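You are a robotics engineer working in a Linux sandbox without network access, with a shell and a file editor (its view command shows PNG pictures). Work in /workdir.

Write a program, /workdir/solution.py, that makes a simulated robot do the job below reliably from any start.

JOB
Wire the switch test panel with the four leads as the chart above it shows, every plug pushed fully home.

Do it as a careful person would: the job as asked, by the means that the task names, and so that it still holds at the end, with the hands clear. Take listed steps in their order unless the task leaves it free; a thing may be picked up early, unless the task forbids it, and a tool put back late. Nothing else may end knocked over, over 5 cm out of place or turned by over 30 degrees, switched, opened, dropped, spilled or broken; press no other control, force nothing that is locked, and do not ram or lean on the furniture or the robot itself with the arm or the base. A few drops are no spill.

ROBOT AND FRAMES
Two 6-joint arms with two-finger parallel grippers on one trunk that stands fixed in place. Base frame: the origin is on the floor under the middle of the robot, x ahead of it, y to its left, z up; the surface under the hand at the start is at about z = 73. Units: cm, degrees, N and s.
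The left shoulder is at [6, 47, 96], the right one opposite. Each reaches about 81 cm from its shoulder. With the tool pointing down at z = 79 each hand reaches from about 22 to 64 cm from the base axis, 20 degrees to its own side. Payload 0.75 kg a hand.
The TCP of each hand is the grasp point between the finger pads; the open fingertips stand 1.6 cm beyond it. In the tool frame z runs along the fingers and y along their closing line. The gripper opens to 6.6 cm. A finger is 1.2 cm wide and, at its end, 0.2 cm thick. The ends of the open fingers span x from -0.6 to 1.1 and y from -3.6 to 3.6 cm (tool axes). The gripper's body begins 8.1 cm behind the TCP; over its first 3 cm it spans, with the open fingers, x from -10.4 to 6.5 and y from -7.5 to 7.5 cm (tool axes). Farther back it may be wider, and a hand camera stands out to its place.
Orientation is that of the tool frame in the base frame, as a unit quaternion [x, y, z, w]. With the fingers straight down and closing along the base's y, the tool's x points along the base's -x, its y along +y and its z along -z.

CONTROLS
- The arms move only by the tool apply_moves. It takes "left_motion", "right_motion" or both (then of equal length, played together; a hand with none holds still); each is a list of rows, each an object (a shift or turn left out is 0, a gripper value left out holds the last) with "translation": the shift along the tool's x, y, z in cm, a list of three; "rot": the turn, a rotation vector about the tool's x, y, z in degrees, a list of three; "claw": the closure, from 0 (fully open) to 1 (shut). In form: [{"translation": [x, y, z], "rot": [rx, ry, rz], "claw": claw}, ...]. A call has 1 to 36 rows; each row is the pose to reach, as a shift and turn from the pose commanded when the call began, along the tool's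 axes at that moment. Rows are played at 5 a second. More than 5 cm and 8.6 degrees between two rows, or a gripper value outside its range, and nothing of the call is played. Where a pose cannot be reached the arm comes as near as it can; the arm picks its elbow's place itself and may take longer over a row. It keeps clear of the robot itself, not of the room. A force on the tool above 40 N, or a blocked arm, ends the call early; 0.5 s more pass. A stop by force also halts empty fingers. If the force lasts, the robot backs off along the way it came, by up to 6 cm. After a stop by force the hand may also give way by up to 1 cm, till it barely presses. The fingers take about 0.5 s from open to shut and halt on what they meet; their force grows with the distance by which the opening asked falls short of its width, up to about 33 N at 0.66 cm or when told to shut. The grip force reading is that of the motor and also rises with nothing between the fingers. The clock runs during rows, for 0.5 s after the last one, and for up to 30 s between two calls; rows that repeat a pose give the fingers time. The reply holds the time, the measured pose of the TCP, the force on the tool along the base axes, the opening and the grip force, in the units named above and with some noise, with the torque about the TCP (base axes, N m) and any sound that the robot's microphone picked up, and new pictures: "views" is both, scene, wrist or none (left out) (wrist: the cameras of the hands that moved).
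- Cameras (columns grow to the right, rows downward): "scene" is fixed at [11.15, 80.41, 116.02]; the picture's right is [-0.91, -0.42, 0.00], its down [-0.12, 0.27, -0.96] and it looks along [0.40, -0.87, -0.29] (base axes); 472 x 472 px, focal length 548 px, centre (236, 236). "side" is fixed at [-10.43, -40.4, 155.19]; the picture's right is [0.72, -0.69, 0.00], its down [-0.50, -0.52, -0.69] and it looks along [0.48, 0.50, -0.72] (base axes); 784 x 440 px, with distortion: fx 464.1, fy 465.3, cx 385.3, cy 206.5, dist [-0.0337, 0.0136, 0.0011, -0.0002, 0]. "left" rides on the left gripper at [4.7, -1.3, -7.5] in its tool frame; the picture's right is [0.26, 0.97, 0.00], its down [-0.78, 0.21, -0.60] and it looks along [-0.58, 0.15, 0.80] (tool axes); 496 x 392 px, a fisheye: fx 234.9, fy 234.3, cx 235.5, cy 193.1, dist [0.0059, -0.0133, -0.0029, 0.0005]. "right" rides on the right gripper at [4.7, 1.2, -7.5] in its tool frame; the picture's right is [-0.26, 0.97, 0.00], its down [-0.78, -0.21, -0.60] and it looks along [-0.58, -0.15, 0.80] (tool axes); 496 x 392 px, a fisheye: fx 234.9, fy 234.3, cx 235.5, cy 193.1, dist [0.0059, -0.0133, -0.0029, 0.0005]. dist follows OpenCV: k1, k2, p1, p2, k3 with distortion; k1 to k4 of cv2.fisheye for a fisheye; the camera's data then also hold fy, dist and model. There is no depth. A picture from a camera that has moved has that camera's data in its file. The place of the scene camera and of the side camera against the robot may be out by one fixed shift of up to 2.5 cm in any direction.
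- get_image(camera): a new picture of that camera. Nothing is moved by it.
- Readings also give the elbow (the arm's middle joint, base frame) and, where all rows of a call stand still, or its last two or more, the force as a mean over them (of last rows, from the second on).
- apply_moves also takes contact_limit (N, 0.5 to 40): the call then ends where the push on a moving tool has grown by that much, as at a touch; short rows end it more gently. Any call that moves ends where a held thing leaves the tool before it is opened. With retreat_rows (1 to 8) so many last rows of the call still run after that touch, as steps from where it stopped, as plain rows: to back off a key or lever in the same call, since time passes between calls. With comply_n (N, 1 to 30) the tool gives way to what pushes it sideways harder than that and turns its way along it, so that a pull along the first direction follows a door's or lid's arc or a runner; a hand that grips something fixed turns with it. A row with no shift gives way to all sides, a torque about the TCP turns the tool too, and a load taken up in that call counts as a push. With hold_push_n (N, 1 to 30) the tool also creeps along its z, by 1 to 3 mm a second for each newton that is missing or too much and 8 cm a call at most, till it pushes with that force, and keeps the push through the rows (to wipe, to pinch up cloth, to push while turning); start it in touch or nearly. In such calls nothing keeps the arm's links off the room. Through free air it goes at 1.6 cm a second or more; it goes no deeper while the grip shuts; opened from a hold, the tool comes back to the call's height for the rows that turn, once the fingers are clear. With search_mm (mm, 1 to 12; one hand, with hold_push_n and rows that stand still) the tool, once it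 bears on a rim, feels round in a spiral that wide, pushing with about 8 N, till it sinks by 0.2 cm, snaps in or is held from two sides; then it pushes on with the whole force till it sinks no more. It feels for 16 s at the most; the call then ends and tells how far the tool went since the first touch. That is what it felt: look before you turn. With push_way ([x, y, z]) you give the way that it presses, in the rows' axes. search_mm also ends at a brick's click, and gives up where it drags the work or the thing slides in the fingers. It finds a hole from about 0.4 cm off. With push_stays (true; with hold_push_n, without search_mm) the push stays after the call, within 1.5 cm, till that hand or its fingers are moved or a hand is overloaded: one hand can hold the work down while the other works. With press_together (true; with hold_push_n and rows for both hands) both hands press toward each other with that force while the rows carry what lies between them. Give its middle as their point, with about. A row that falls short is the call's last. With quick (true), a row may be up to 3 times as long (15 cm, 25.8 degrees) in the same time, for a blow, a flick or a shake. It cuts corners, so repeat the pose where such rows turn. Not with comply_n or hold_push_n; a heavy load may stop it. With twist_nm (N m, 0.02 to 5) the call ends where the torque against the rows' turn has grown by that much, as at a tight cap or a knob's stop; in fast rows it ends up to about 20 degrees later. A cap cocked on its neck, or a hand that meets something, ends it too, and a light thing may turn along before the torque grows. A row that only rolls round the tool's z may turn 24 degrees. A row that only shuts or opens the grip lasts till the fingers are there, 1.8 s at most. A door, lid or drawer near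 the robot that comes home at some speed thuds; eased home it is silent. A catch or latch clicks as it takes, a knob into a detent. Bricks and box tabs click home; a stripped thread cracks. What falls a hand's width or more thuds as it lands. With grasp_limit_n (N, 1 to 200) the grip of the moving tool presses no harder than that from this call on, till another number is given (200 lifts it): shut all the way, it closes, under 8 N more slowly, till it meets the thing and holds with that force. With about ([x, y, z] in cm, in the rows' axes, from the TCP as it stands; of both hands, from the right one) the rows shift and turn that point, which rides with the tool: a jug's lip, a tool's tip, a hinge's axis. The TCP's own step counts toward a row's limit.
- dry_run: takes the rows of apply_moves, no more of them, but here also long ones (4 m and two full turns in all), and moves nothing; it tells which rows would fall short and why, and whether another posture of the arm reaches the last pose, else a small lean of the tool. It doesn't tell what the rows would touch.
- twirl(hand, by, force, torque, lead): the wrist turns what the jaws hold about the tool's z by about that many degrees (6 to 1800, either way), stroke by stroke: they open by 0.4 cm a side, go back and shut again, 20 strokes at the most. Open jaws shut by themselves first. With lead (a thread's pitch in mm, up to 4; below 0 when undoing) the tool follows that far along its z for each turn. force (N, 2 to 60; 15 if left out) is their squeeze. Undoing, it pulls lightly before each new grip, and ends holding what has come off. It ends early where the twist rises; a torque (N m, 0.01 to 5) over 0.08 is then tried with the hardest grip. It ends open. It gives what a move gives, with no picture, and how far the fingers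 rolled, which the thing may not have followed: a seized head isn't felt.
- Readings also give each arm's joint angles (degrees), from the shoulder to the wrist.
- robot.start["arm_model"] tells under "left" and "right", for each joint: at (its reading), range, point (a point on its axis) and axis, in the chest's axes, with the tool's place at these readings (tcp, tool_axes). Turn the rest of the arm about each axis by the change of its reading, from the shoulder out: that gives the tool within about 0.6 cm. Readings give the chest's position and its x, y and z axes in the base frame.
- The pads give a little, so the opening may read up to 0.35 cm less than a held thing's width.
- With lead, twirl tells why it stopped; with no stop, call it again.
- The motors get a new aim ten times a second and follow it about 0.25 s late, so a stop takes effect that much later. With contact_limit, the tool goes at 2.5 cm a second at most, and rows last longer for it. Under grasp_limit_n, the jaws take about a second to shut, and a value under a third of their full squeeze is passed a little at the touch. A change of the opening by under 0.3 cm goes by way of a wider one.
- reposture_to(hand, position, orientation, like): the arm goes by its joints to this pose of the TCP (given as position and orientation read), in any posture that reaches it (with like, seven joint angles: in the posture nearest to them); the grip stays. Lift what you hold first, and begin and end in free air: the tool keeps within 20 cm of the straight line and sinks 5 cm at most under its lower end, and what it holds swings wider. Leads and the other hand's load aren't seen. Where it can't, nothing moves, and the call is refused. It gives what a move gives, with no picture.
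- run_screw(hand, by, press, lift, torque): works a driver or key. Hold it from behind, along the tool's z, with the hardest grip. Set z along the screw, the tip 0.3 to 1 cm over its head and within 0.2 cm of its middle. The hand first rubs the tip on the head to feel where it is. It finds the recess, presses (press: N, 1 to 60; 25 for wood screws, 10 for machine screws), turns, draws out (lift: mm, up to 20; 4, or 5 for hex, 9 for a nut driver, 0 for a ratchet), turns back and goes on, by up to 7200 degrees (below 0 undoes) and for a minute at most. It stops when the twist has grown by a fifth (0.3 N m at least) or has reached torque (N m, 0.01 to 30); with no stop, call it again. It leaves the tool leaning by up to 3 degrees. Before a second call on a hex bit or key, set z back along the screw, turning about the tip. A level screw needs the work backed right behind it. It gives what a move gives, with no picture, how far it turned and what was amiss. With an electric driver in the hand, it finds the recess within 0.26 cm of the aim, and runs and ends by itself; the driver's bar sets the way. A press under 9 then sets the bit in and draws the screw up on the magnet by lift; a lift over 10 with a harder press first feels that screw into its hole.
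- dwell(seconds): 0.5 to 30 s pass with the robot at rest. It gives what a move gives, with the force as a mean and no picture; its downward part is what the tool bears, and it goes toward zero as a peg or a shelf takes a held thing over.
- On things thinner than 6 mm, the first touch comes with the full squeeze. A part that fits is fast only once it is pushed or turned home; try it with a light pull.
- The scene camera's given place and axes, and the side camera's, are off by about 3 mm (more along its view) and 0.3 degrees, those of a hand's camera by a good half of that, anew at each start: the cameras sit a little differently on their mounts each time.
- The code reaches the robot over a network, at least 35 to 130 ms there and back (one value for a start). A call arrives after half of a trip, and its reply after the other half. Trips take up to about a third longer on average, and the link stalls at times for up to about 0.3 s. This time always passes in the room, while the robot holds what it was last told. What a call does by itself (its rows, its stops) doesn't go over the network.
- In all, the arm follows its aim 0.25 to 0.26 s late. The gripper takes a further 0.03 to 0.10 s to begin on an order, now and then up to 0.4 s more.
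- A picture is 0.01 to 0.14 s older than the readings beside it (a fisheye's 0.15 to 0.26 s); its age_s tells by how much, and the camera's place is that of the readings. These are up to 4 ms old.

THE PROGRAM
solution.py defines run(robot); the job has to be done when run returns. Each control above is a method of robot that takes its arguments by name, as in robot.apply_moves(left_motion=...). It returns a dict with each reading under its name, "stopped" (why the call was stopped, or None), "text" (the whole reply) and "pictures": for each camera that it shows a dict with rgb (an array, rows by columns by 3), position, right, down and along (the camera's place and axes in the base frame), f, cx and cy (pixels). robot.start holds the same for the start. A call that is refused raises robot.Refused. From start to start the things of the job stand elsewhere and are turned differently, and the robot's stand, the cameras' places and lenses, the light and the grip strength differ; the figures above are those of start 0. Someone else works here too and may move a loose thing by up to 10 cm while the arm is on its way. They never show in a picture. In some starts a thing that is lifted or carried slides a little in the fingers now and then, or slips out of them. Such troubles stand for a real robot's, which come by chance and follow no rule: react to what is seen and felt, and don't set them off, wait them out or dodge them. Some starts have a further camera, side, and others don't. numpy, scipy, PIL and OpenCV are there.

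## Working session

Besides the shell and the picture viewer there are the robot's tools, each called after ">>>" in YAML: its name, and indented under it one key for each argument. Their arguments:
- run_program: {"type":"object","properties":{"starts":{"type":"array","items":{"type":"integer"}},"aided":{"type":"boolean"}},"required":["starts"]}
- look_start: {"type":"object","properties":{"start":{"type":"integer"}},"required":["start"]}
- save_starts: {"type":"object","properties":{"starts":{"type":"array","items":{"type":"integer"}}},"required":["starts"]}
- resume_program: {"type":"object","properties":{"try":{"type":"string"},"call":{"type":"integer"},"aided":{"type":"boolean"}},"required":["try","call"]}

Start 0 reads:
clock: 0.0
left_position: [32.54, 14.07, 105.44]
left_orientation: [0.001, 1.0, 0.005, -0.004]
left_wrist_force: [0.3, -0.9, -0.3]
left_torque: [0.0, 0.01, 0.0]
left_width: 6.6
left_gripper_force: 0.2
left_joint angles: [51.2, 13.2, 0.0, 73.9, 0.0, 93.8, 51.1]
left_elbow: [14.08, 37.08, 124.18]
right_position: [32.53, -14.06, 105.49]
right_orientation: [-0.001, 1.0, -0.004, -0.004]
right_wrist_force: [0.0, -0.8, -0.9]
right_torque: [-0.01, 0.02, 0.01]
right_width: 6.62
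right_gripper_force: 0.1
right_joint angles: [51.1, 13.0, 0.0, 74.0, 0.1, 93.7, 51.0]
right_elbow: [13.84, -37.23, 123.8]
chest position: [0.0, -0.01, 95.99]
chest axes: [[1.0, 0.0, 0.0], [0.0, 1.0, 0.0], [0.0, 0.0, 1.0]]
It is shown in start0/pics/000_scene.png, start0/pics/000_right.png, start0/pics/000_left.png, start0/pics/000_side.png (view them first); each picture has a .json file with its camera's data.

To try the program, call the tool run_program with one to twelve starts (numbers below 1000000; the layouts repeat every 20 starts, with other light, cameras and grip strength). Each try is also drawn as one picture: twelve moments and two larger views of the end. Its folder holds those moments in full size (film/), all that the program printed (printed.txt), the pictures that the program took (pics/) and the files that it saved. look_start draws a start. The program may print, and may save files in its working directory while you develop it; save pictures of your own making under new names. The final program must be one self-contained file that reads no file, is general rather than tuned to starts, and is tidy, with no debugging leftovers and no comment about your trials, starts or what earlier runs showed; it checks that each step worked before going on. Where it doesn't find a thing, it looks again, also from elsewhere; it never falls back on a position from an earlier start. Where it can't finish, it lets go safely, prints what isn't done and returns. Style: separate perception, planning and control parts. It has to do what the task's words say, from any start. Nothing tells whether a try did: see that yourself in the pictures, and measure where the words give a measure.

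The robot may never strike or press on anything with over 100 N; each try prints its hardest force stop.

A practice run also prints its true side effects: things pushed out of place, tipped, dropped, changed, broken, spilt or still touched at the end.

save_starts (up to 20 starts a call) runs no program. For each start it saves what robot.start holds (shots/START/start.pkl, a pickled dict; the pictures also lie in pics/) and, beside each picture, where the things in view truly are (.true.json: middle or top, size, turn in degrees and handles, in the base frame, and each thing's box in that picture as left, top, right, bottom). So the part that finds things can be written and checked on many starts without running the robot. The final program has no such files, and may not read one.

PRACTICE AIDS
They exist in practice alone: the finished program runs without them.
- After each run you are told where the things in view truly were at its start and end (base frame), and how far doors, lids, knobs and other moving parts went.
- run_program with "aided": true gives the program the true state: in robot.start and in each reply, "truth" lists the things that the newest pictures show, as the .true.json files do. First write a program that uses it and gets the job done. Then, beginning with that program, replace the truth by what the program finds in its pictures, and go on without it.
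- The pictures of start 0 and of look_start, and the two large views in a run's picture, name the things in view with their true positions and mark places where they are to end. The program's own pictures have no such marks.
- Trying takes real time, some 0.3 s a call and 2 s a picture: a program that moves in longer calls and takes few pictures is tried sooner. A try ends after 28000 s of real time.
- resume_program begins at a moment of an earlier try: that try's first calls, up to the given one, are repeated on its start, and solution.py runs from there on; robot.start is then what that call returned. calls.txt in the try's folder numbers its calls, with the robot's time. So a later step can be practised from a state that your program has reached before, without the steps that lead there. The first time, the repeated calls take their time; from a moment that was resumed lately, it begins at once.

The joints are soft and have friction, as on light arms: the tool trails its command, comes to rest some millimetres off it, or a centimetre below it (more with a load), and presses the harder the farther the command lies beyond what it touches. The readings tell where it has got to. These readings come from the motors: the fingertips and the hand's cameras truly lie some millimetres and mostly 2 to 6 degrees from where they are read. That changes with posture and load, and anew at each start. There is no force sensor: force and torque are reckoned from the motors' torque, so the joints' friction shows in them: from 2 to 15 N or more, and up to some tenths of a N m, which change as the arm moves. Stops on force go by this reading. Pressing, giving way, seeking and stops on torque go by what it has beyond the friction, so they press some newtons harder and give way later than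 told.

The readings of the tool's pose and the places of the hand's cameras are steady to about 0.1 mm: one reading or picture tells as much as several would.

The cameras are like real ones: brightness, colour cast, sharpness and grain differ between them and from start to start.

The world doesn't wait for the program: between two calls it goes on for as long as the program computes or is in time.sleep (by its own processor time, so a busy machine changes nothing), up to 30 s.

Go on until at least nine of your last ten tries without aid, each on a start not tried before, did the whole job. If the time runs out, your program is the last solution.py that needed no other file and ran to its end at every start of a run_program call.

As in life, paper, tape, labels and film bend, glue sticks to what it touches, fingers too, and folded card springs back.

```bash
cd /workdir; ls -laR . | head -50; cat start0/pics/*.json; nproc; free -g; python3 -c "import cv2, scipy, numpy; print(cv2.__version__, scipy.__version__, numpy.__version__)"; pip list 2>/dev/null
```

```text
.:
total 16
drwxr-xr-x  4 agent agent 4096 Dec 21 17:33 .
drwxr-xr-x 22 root  root  4096 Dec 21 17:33 ..
drwxr-xr-x  2 agent agent 4096 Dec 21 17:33 pics
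drwxr-xr-x  3 agent agent 4096 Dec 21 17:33 start0

./pics:
total 8
drwxr-xr-x 2 agent agent 4096 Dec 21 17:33 .
drwxr-xr-x 4 agent agent 4096 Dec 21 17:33 ..

./start0:
total 12
drwxr-xr-x 3 agent agent 4096 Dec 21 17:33 .
drwxr-xr-x 4 agent agent 4096 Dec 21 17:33 ..
drwxr-xr-x 2 agent agent 4096 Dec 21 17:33 pics

./start0/pics:
total 1280
drwxr-xr-x 2 agent agent   4096 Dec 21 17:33 .
drwxr-xr-x 3 agent agent   4096 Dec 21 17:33 ..
-rw-r--r-- 1 agent agent    271 Jan  1  1970 000_left.json
-rw-r--r-- 1 agent agent 265651 Jan  1  1970 000_left.png
-rw-r--r-- 1 agent agent    274 Jan  1  1970 000_right.json
-rw-r--r-- 1 agent agent 244279 Jan  1  1970 000_right.png
-rw-r--r-- 1 agent agent    197 Jan  1  1970 000_scene.json
-rw-r--r-- 1 agent agent 323517 Jan  1  1970 000_scene.png
-rw-r--r-- 1 agent agent    273 Jan  1  1970 000_side.json
-rw-r--r-- 1 agent agent 448622 Jan  1  1970 000_side.png
{"position": [27.87, 12.7, 113.05], "right": [-0.2557, 0.9667, 0.0135], "down": [0.781, 0.1983, 0.5921], "along": [0.5697, 0.1619, -0.8057], "f": 234.9, "cx": 235.5, "cy": 193.1, "fy": 234.3, "dist": [0.0059, -0.0133, -0.0029, 0.0005], "model": "fisheye", "age_s": 0.203}{"position": [27.9, -12.79, 113.09], "right": [0.2535, 0.9673, -0.0095], "down": [0.7812, -0.199, 0.5916], "along": [0.5704, -0.1575, -0.8062], "f": 234.9, "cx": 235.5, "cy": 193.1, "fy": 234.3, "dist": [0.0059, -0.0133, -0.0029, 0.0005], "model": "fisheye", "age_s": 0.185}{"position": [11.15, 80.41, 116.02], "right": [-0.9085, -0.4179, 0.0], "down": [-0.1221, 0.2656, -0.9563], "along": [0.3996, -0.8688, -0.2923], "f": 547.6, "cx": 236.0, "cy": 236.0, "age_s": 0.116}{"position": [-10.43, -40.4, 155.19], "right": [0.7212, -0.6927, 0.0], "down": [-0.5, -0.5206, -0.6921], "along": [0.4794, 0.4992, -0.7218], "f": 464.1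, "cx": 385.3, "cy": 206.5, "fy": 465.3, "dist": [-0.0337, 0.0136, 0.0011, -0.0002, 0], "model": "radial", "age_s": 0.086}2
               total        used        free      shared  buff/cache   available
Mem:               3           0           3           0           0           3
Swap:              0           0           0
4.12.0 1.16.1 2.3.5
```

View /workdir/start0/pics/000_scene.png

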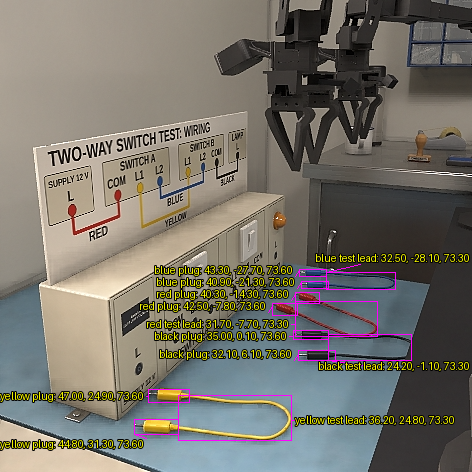

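View /workdir/start0/pics/000_right.png

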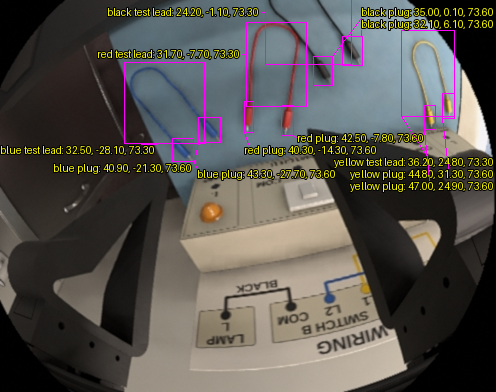

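View /workdir/start0/pics/000_left.png

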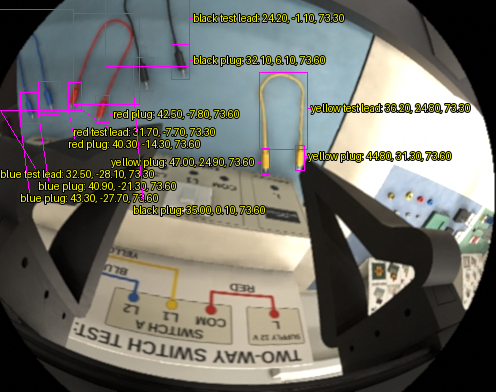

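View /workdir/start0/pics/000_side.png

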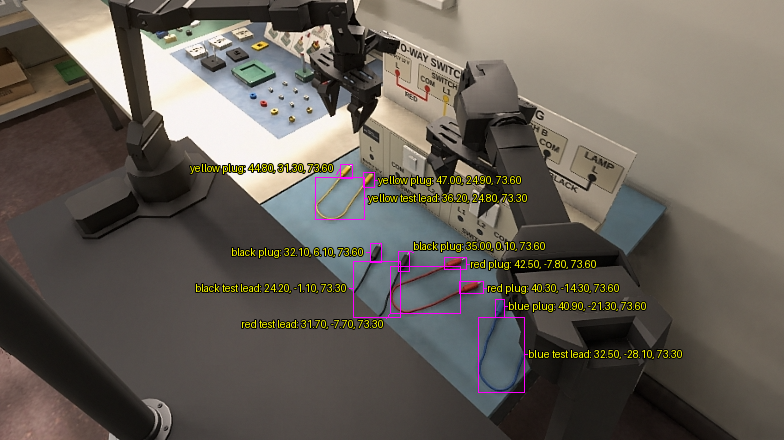

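>>> save_starts:
  starts: [0,1,2,3,4,5,6,7,8,9,10,11,12,13,14,15,16,17,18,19]

```text
shots/0: start.pkl, pics/000_scene.true.json, pics/000_right.true.json, pics/000_left.true.json, pics/000_side.true.json
shots/1: start.pkl, pics/000_scene.true.json, pics/000_right.true.json, pics/000_left.true.json, pics/000_side.true.json
shots/2: start.pkl, pics/000_scene.true.json, pics/000_right.true.json, pics/000_left.true.json, pics/000_side.true.json
shots/3: start.pkl, pics/000_scene.true.json, pics/000_right.true.json, pics/000_left.true.json, pics/000_side.true.json
shots/4: start.pkl, pics/000_scene.true.json, pics/000_right.true.json, pics/000_left.true.json, pics/000_side.true.json
shots/5: start.pkl, pics/000_scene.true.json, pics/000_right.true.json, pics/000_left.true.json, pics/000_side.true.json
shots/6: start.pkl, pics/000_scene.true.json, pics/000_right.true.json, pics/000_left.true.json, pics/000_side.true.json
shots/7: start.pkl, pics/000_scene.true.json, pics/000_right.true.json, pics/000_left.true.json, pics/000_side.true.json
shots/8: start.pkl, pics/000_scene.true.json, pics/000_right.true.json, pics/000_left.true.json, pics/000_side.true.json
shots/9: start.pkl, pics/000_scene.true.json, pics/000_right.true.json, pics/000_left.true.json, pics/000_side.true.json
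shots/10: start.pkl, pics/000_scene.true.json, pics/000_right.true.json, pics/000_left.true.json, pics/000_side.true.json
shots/11: start.pkl, pics/000_scene.true.json, pics/000_right.true.json, pics/000_left.true.json, pics/000_side.true.json
shots/12: start.pkl, pics/000_scene.true.json, pics/000_right.true.json, pics/000_left.true.json, pics/000_side.true.json
shots/13: start.pkl, pics/000_scene.true.json, pics/000_right.true.json, pics/000_left.true.json, pics/000_side.true.json
shots/14: start.pkl, pics/000_scene.true.json, pics/000_right.true.json, pics/000_left.true.json, pics/000_side.true.json
shots/15: start.pkl, pics/000_scene.true.json, pics/000_right.true.json, pics/000_left.true.json, pics/000_side.true.json
shots/16: start.pkl, pics/000_scene.true.json, pics/000_right.true.json, pics/000_left.true.json, pics/000_side.true.json
shots/17: start.pkl, pics/000_scene.true.json, pics/000_right.true.json, pics/000_left.true.json, pics/000_side.true.json
shots/18: start.pkl, pics/000_scene.true.json, pics/000_right.true.json, pics/000_left.true.json, pics/000_side.true.json
shots/19: start.pkl, pics/000_scene.true.json, pics/000_right.true.json, pics/000_left.true.json, pics/000_side.true.json
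```

```bash
cd /workdir; ls shots/0 shots/0/pics; cat shots/0/pics/000_scene.true.json; echo; cat shots/0/pics/000_right.true.json; echo; python3 -c "
import pickle
d=pickle.load(open('shots/0/start.pkl','rb'))
for k,v in d.items():
    if k=='pictures':
        for c,p in v.items(): print(c,{a:(b if a!='rgb' else b.shape) for a,b in p.items()})
    else: print(k,repr(v))
"
```

```text
shots/0:
pics
start.pkl

shots/0/pics:
000_left.json
000_left.png
000_left.true.json
000_right.json
000_right.png
000_right.true.json
000_scene.json
000_scene.png
000_scene.true.json
000_side.json
000_side.png
000_side.true.json
{"time_s": 0.0, "things": [{"name": "red test lead", "centre": [31.7, -7.7, 73.3], "corners": [[40.0, -7.0, 73.6], [27.6, -3.6, 73.2], [25.9, -8.2, 73.2], [37.8, -13.4, 73.6]], "top_z": 73.6, "box": [295, 301, 377, 336]}, {"name": "red plug", "centre": [42.5, -7.8, 73.6], "size": [1.3, 1.3, 5.6], "yaw": -109.0, "tilt": 90, "foot_top_z": [73.0, 74.3], "box": [272, 303, 297, 315]}, {"name": "red plug", "centre": [40.3, -14.3, 73.6], "size": [1.3, 1.3, 5.6], "yaw": -109.0, "tilt": 90, "foot_top_z": [73.0, 74.3], "box": [295, 292, 319, 303]}, {"name": "yellow test lead", "centre": [36.2, 24.8, 73.3], "corners": [[44.5, 24.1, 73.6], [42.3, 30.5, 73.6], [30.8, 26.0, 73.2], [32.1, 20.6, 73.2]], "top_z": 73.6, "box": [178, 395, 291, 440]}, {"name": "yellow plug", "centre": [44.8, 31.3, 73.6], "size": [1.3, 1.3, 5.6], "yaw": -71.0, "tilt": 90, "foot_top_z": [73.0, 74.3], "box": [134, 419, 178, 434]}, {"name": "yellow plug", "centre": [47.0, 24.9, 73.6], "size": [1.3, 1.3, 5.6], "yaw": -71.0, "tilt": 90, "foot_top_z": [73.0, 74.3], "box": [148, 389, 189, 402]}, {"name": "blue test lead", "centre": [32.5, -28.1, 73.3], "corners": [[40.9, -28.6, 73.6], [38.5, -22.2, 73.6], [26.8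, -27.5, 73.2], [28.1, -32.2, 73.2]], "top_z": 73.6, "box": [326, 272, 395, 289]}, {"name": "blue plug", "centre": [40.9, -21.3, 73.6], "size": [1.3, 1.3, 5.6], "yaw": -69.0, "tilt": 90, "foot_top_z": [73.0, 74.3], "box": [301, 281, 328, 288]}, {"name": "blue plug", "centre": [43.3, -27.7, 73.6], "size": [1.3, 1.3, 5.6], "yaw": -69.0, "tilt": 90, "foot_top_z": [73.0, 74.3], "box": [299, 269, 326, 276]}, {"name": "black test lead", "centre": [24.2, -1.1, 73.3], "corners": [[32.6, -0.9, 73.6], [29.8, 5.0, 73.6], [18.8, -0.7, 73.2], [20.7, -5.6, 73.2]], "top_z": 73.6, "box": [328, 334, 411, 360]}, {"name": "black plug", "centre": [32.1, 6.1, 73.6], "size": [1.3, 1.3, 5.6], "yaw": -65.0, "tilt": 90, "foot_top_z": [73.0, 74.3], "box": [298, 350, 335, 360]}, {"name": "black plug", "centre": [35.0, 0.1, 73.6], "size": [1.3, 1.3, 5.6], "yaw": -68.0, "tilt": 90, "foot_top_z": [73.0, 74.3], "box": [293, 330, 328, 339]}]}
{"time_s": 0.0, "things": [{"name": "red test lead", "centre": [31.7, -7.7, 73.3], "corners": [[40.0, -7.0, 73.6], [27.6, -3.6, 73.2], [25.9, -8.2, 73.2], [37.8, -13.4, 73.6]], "top_z": 73.6, "box": [246, 22, 306, 106]}, {"name": "red plug", "centre": [42.5, -7.8, 73.6], "size": [1.3, 1.3, 5.6], "yaw": -109.0, "tilt": 90, "foot_top_z": [73.0, 74.3], "box": [281, 105, 293, 135]}, {"name": "red plug", "centre": [40.3, -14.3, 73.6], "size": [1.3, 1.3, 5.6], "yaw": -109.0, "tilt": 90, "foot_top_z": [73.0, 74.3], "box": [244, 101, 253, 132]}, {"name": "yellow test lead", "centre": [36.2, 24.8, 73.3], "corners": [[44.5, 24.1, 73.6], [42.3, 30.5, 73.6], [30.8, 26.0, 73.2], [32.1, 20.6, 73.2]], "top_z": 73.6, "box": [401, 30, 454, 116]}, {"name": "yellow plug", "centre": [44.8, 31.3, 73.6], "size": [1.3, 1.3, 5.6], "yaw": -71.0, "tilt": 90, "foot_top_z": [73.0, 74.3], "box":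 [442, 93, 454, 118]}, {"name": "yellow plug", "centre": [47.0, 24.9, 73.6], "size": [1.3, 1.3, 5.6], "yaw": -71.0, "tilt": 90, "foot_top_z": [73.0, 74.3], "box": [424, 105, 435, 129]}, {"name": "blue test lead", "centre": [32.5, -28.1, 73.3], "corners": [[40.9, -28.6, 73.6], [38.5, -22.2, 73.6], [26.8, -27.5, 73.2], [28.1, -32.2, 73.2]], "top_z": 73.6, "box": [124, 62, 204, 143]}, {"name": "blue plug", "centre": [40.9, -21.3, 73.6], "size": [1.3, 1.3, 5.6], "yaw": -69.0, "tilt": 90, "foot_top_z": [73.0, 74.3], "box": [198, 117, 220, 142]}, {"name": "blue plug", "centre": [43.3, -27.7, 73.6], "size": [1.3, 1.3, 5.6], "yaw": -69.0, "tilt": 90, "foot_top_z": [73.0, 74.3], "box": [172, 138, 193, 161]}, {"name": "black test lead", "centre": [24.2, -1.1, 73.3], "corners": [[32.6, -0.9, 73.6], [29.8, 5.0, 73.6], [18.8, -0.7, 73.2], [20.7, -5.6, 73.2]], "top_z": 73.6, "box": [265, -23, 351, 64]}, {"name": "black plug", "centre": [32.1, 6.1, 73.6], "size": [1.3, 1.3, 5.6], "yaw": -65.0, "tilt": 90, "foot_top_z": [73.0, 74.3], "box": [342, 36, 362, 65]}, {"name": "black plug", "centre": [35.0, 0.1, 73.6], "size": [1.3, 1.3, 5.6], "yaw": -68.0, "tilt": 90, "foot_top_z": [73.0, 74.3], "box": [313, 56, 332, 85]}]}
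stopped None
text 'clock: 0.0\nleft_position: [32.54, 14.07, 105.44]\nleft_orientation: [0.001, 1.0, 0.005, -0.004]\nleft_wrist_force: [0.3, -0.9, -0.3]\nleft_torque: [0.0, 0.01, 0.0]\nleft_width: 6.6\nleft_gripper_force: 0.2\nleft_joint angles: [51.2, 13.2, 0.0, 73.9, 0.0, 93.8, 51.1]\nleft_elbow: [14.08, 37.08, 124.18]\nright_position: [32.53, -14.06, 105.49]\nright_orientation: [-0.001, 1.0, -0.004, -0.004]\nright_wrist_force: [0.0, -0.8, -0.9]\nright_torque: [-0.01, 0.02, 0.01]\nright_width: 6.62\nright_gripper_force: 0.1\nright_joint angles: [51.1, 13.0, 0.0, 74.0, 0.1, 93.7, 51.0]\nright_elbow: [13.84, -37.23, 123.8]\nchest position: [0.0, -0.01, 95.99]\nchest axes: [[1.0, 0.0, 0.0], [0.0, 1.0, 0.0], [0.0, 0.0, 1.0]]'
clock 0.0
left_position [32.54, 14.07, 105.44]
left_orientation [0.001, 1.0, 0.005, -0.004]
left_wrist_force [0.3, -0.9, -0.3]
left_torque [0.0, 0.01, 0.0]
left_width 6.6
left_gripper_force 0.2
left_joint angles [51.2, 13.2, 0.0, 73.9, 0.0, 93.8, 51.1]
left_elbow [14.08, 37.08, 124.18]
right_position [32.53, -14.06, 105.49]
right_orientation [-0.001, 1.0, -0.004, -0.004]
right_wrist_force [0.0, -0.8, -0.9]
right_torque [-0.01, 0.02, 0.01]
right_width 6.62
right_gripper_force 0.1
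right_joint angles [51.1, 13.0, 0.0, 74.0, 0.1, 93.7, 51.0]
right_elbow [13.84, -37.23, 123.8]
chest position [0.0, -0.01, 95.99]
chest axes [[1.0, 0.0, 0.0], [0.0, 1.0, 0.0], [0.0, 0.0, 1.0]]
scene {'position': array([ 11.15,  80.41, 116.02]), 'right': array([-0.9085, -0.4179,  0.    ]), 'down': array([-0.1221,  0.2656, -0.9563]), 'along': array([ 0.3996, -0.8688, -0.2923]), 'f': 547.6, 'cx': 236.0, 'cy': 236.0, 'age_s': 0.116, 'rgb': (472, 472, 3)}
right {'position': array([ 27.9 , -12.79, 113.09]), 'right': array([ 0.2535,  0.9673, -0.0095]), 'down': array([ 0.7812, -0.199 ,  0.5916]), 'along': array([ 0.5704, -0.1575, -0.8062]), 'f': 234.9, 'cx': 235.5, 'cy': 193.1, 'fy': 234.3, 'dist': array([ 0.0059, -0.0133, -0.0029,  0.0005]), 'model': 'fisheye', 'age_s': 0.185, 'rgb': (392, 496, 3)}
left {'position': array([ 27.87,  12.7 , 113.05]), 'right': array([-0.2557,  0.9667,  0.0135]), 'down': array([0.781 , 0.1983, 0.5921]), 'along': array([ 0.5697,  0.1619, -0.8057]), 'f': 234.9, 'cx': 235.5, 'cy': 193.1, 'fy': 234.3, 'dist': array([ 0.0059, -0.0133, -0.0029,  0.0005]), 'model': 'fisheye', 'age_s': 0.203, 'rgb': (392, 496, 3)}
side {'position': array([-10.43, -40.4 , 155.19]), 'right': array([ 0.7212, -0.6927,  0.    ]), 'down': array([-0.5   , -0.5206, -0.6921]), 'along': array([ 0.4794,  0.4992, -0.7218]), 'f': 464.1, 'cx': 385.3, 'cy': 206.5, 'fy': 465.3, 'dist': array([-0.0337,  0.0136,  0.0011, -0.0002,  0.    ]), 'model': 'radial', 'age_s': 0.086, 'rgb': (440, 784, 3)}
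arm_model {'left': {'at': [51.17, 13.16, 0.0, 73.86, -0.01, 93.8, 51.06], 'range': [[-175.0, 175.0], [-104.0, 70.0], [0.0, 0.0], [2.0, 178.0], [-175.0, 175.0], [-105.0, 126.0], [-175.0, 175.0]], 'point': [[6.0, 47.0, -4.8], [6.0, 47.0, 0.0], [6.0, 47.0, 0.0], [13.92, 37.16, 27.86], [26.44, 21.6, 28.89], [32.7, 13.82, 29.41], [32.61, 13.94, 18.94]], 'axis': [[0.0, 0.0, -1.0], [0.779, 0.627, 0.0], [0.0, 0.0, 0.0], [0.779, 0.627, 0.0], [-0.6262, 0.7779, -0.0519], [0.779, 0.627, 0.0002], [0.0089, -0.0113, 0.9999]], 'slides': [False, False, False, False, False, False, False], 'tcp': [32.53, 14.05, 9.44], 'tool_axes': [[-1.0, 0.001, 0.0081], [0.0011, 0.9999, 0.0113], [-0.0081, 0.0113, -0.9999]]}, 'right': {'at': [51.11, 13.01, 0.0, 73.96, 0.09, 93.67, 50.96], 'range': [[-175.0, 175.0], [-104.0, 70.0], [0.0, 0.0], [2.0, 178.0], [-175.0, 175.0], [-105.0, 126.0], [-175.0, 175.0]], 'point': [[6.0, -47.0, -4.81], [6.0, -47.0, 0.0], [6.0, -47.0, 0.0], [13.88, -37.23, 27.89], [26.42, -21.68, 28.95], [32.69, -13.91, 29.48], [32.6, -13.99, 19.0]], 'axis': [[0.0, 0.0, 1.0], [-0.7783, 0.6278, 0.0], [0.0, 0.0, 0.0], [-0.7783, 0.6278, 0.0], [0.627, 0.7772, 0.0529], [-0.7784, 0.6278, 0.0016], [-0.0082, -0.0076, -0.9999]], 'slides': [False, False, False, False, False, False, False], 'tcp': [32.53, -14.06, 9.5], 'tool_axes': [[-1.0, -0.0018, 0.0075], [-0.0018, 1.0, -0.0076], [-0.0075, -0.0076, -0.9999]]}}
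```

```bash
cd /workdir; mkdir -p tmp; cat > tmp/mont.py <<'E'
import pickle,cv2,numpy as np
for cam in ['scene','side','left','right']:
    ims=[]
    for s in range(20):
        d=pickle.load(open(f'shots/{s}/start.pkl','rb'))
        p=d['pictures'].get(cam)
        if p is None: 
            print(s,cam,None); continue
        im=p['rgb'][:,:,::-1].copy()
        if cam in('scene','side'): print(s,cam,im.shape,p['position'],p['along'],p['f'],p.get('model'))
        if cam=='left': print(s,im.shape,p['f'],p['cx'],p['cy'],p.get('model'),p['position'],d['left_position'],d['chest position'])
        cv2.putText(im,str(s),(5,25),0,1,(0,0,255),2)
        h,w=im.shape[:2]; k=min(480/w,400/h); im=cv2.resize(im,None,fx=k,fy=k,interpolation=cv2.INTER_AREA)
        c=np.zeros((400,480,3),np.uint8); c[:im.shape[0],:im.shape[1]]=im[:400,:480]; ims.append(c)
    while len(ims)%4: ims.append(np.zeros_like(ims[0]))
    cv2.imwrite(f'tmp/m_{cam}.png',np.vstack([np.hstack(ims[i:i+4]) for i in range(0,len(ims),4)]))
E
python3 tmp/mont.py
```

```text
0 scene (472, 472, 3) [ 11.15  80.41 116.02] [ 0.3996 -0.8688 -0.2923] 547.6 None
1 scene (472, 472, 3) [ 14.55  58.61 135.47] [ 0.4347 -0.7273 -0.5311] 503.4 None
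2 scene (472, 472, 3) [  9.12 -64.96 136.08] [ 0.3231  0.7825 -0.5323] 479.6 None
3 scene (472, 472, 3) [ 13.87  66.97 146.6 ] [ 0.2575 -0.702  -0.664 ] 457.9 None
4 scene (472, 472, 3) [ 15.8  -62.22 138.89] [ 0.3189  0.7659 -0.5583] 483.5 None
5 scene (472, 472, 3) [  9.48  79.64 109.04] [ 0.4191 -0.8782 -0.2304] 525.3 None
6 scene (472, 472, 3) [ 10.15   7.56 175.54] [ 0.2401 -0.0885 -0.9667] 452.5 None
7 scene (472, 472, 3) [-14.78 -97.27 205.72] [ 0.3256  0.6177 -0.7158] 648.4 None
8 scene (472, 472, 3) [ 12.55  51.5  148.94] [ 0.3082 -0.6714 -0.6739] 461.8 None
9 scene (472, 472, 3) [  9.47  63.48 139.31] [ 0.4893 -0.6758 -0.5513] 543.4 None
10 scene (472, 472, 3) [ 25.19  74.63 151.26] [ 0.0989 -0.6885 -0.7185] 476.8 None
11 scene (472, 472, 3) [ 14.82  73.18 136.35] [ 0.2976 -0.7914 -0.534 ] 500.2 None
12 scene (472, 472, 3) [  4.25 -77.64 178.94] [ 0.2387  0.6379 -0.7322] 648.4 None
13 scene (472, 472, 3) [ 20.86 -64.56 137.52] [ 0.2391  0.8043 -0.5441] 457.0 None
14 scene (472, 472, 3) [ 16.03  66.29 148.56] [ 0.2678 -0.705  -0.6567] 485.7 None
15 scene (472, 472, 3) [ 24.72 -55.85 150.15] [ 0.1977  0.6868 -0.6995] 469.5 None
16 scene (472, 472, 3) [ -4.95  41.47 158.27] [ 0.4263 -0.4196 -0.8014] 424.1 None
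17 scene (472, 472, 3) [ 10.92 -78.7  119.65] [ 0.4079  0.8533 -0.3249] 558.9 None
18 scene (472, 472, 3) [-40.51 166.2  218.16] [ 0.341  -0.7218 -0.6023] 648.4 None
19 scene (472, 472, 3) [  9.15  83.87 183.09] [ 0.2465 -0.5984 -0.7624] 648.4 None
0 side (440, 784, 3) [-10.43 -40.4  155.19] [ 0.4794  0.4992 -0.7218] 464.1 radial
1 side (440, 784, 3) [  5.93 -70.52 135.52] [ 0.5108  0.6921 -0.51  ] 496.6 radial
2 side (440, 784, 3) [ 27.24  70.27 136.  ] [ 0.0665 -0.825  -0.5612] 464.7 radial
3 side (440, 784, 3) [ -6.55 135.72 174.14] [ 0.2548 -0.8115 -0.5258] 600.1 radial
4 side (440, 784, 3) [ 30.97  71.15 138.83] [ 0.0837 -0.8072 -0.5843] 470.3 radial
5 side (440, 784, 3) [ 20.63 -68.15 135.02] [ 0.1752  0.8199 -0.545 ] 452.1 radial
6 side (440, 784, 3) [ -0.88  72.63 121.42] [ 0.4079 -0.8085 -0.4243] 488.2 radial
7 side (440, 784, 3) [  5.48 -30.37 203.19] [ 0.2523  0.2687 -0.9296] 588.0 radial
8 side (440, 784, 3) [ -9.66 104.33 197.33] [ 0.2925 -0.6886 -0.6635] 600.1 radial
9 side (440, 784, 3) [ -1.59 -95.54 157.41] [ 0.3212  0.7718 -0.5487] 600.1 radial
10 side (440, 784, 3) [ 14.6  -43.51 151.29] [ 0.2521  0.6637 -0.7042] 513.5 radial
11 side (440, 784, 3) [ 30.67 -66.34 136.31] [ 0.0893  0.8303 -0.5502] 485.9 radial
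12 side (440, 784, 3) [ -6.43 -20.57 204.96] [ 0.3033  0.1963 -0.9325] 595.0 radial
13 side (440, 784, 3) [ 23.74  13.82 174.77] [ 0.1401 -0.1345 -0.981 ] 387.4 radial
14 side (440, 784, 3) [ -5.06 -78.74 223.99] [ 0.2614  0.4973 -0.8273] 600.1 radial
15 side (440, 784, 3) [ 25.11  62.35 150.11] [ 0.1784 -0.6755 -0.7155] 459.0 radial
16 side (440, 784, 3) [-14.34 -41.18 141.63] [ 0.5387  0.5824 -0.6088] 578.9 radial
17 side (440, 784, 3) [  4.85 -74.65 184.67] [ 0.2399  0.5935 -0.7682] 600.1 radial
18 side (440, 784, 3) [  4.75 -61.42 184.26] [ 0.2333  0.5888 -0.7739] 600.1 radial
19 side (440, 784, 3) [ -7.52 -86.21 212.7 ] [ 0.2791  0.6046 -0.7461] 600.1 radial
0 (392, 496, 3) 234.9 235.5 193.1 fisheye [ 27.87  12.7  113.05] [32.54, 14.07, 105.44] [0.0, -0.01, 95.99]
1 (392, 496, 3) 234.9 235.5 193.1 fisheye [ 24.1    2.49 112.95] [28.77, 3.85, 105.42] [0.0, -0.01, 95.99]
2 (392, 496, 3) 234.9 235.5 193.1 fisheye [ 31.3   20.01 113.13] [35.96, 21.36, 105.5] [-0.01, -0.01, 95.98]
3 (392, 496, 3) 234.9 235.5 193.1 fisheye [ 24.02  19.49 121.5 ] [28.67, 20.8, 113.87] [-0.01, -0.0, 96.0]
4 (392, 496, 3) 234.9 235.5 193.1 fisheye [ 26.76  15.17 113.09] [31.37, 16.46, 105.51] [0.02, 0.02, 96.01]
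5 (392, 496, 3) 234.9 235.5 193.1 fisheye [ 26.54  15.48 113.09] [31.23, 16.75, 105.5] [0.0, 0.01, 96.0]
6 (392, 496, 3) 234.9 235.5 193.1 fisheye [ 30.98  20.59 113.18] [35.66, 21.86, 105.54] [-0.0, -0.0, 96.0]
7 (392, 496, 3) 234.9 235.5 193.1 fisheye [ 27.5   13.66 113.12] [32.12, 14.91, 105.48] [0.01, -0.0, 96.0]
8 (392, 496, 3) 234.9 235.5 193.1 fisheye [ 24.17   2.2  112.91] [28.84, 3.51, 105.31] [-0.0, -0.01, 95.99]
9 (392, 496, 3) 234.9 235.5 193.1 fisheye [ 21.83  10.6  116.31] [26.47, 11.95, 108.72] [0.01, 0.0, 96.01]
10 (392, 496, 3) 234.9 235.5 193.1 fisheye [ 26.05  27.15 123.93] [30.72, 28.49, 116.33] [0.01, -0.01, 95.99]
11 (392, 496, 3) 234.9 235.5 193.1 fisheye [ 26.73  15.24 113.17] [31.39, 16.52, 105.59] [-0.0, 0.0, 96.0]
12 (392, 496, 3) 234.9 235.5 193.1 fisheye [ 26.44  15.69 118.69] [31.13, 17.03, 111.11] [-0.01, -0.01, 96.01]
13 (392, 496, 3) 234.9 235.5 193.1 fisheye [ 22.    10.2  117.93] [26.65, 11.44, 110.32] [-0.01, -0.01, 95.99]
14 (392, 496, 3) 234.9 235.5 193.1 fisheye [ 26.51  15.61 113.1 ] [31.14, 16.89, 105.53] [-0.0, 0.02, 96.0]
15 (392, 496, 3) 234.9 235.5 193.1 fisheye [ 25.93  16.54 115.23] [30.58, 17.88, 107.61] [-0.01, 0.0, 96.01]
16 (392, 496, 3) 234.9 235.5 193.1 fisheye [ 29.33  23.18 113.17] [33.98, 24.44, 105.55] [0.0, 0.0, 95.99]
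17 (392, 496, 3) 234.9 235.5 193.1 fisheye [ 22.98   7.54 115.48] [27.64, 8.89, 107.87] [0.0, -0.0, 96.0]
18 (392, 496, 3) 234.9 235.5 193.1 fisheye [ 26.02  27.13 120.97] [30.69, 28.43, 113.36] [-0.0, 0.02, 95.98]
19 (392, 496, 3) 234.9 235.5 193.1 fisheye [ 25.7   27.64 124.95] [30.31, 28.93, 117.33] [-0.0, -0.01, 96.01]
```

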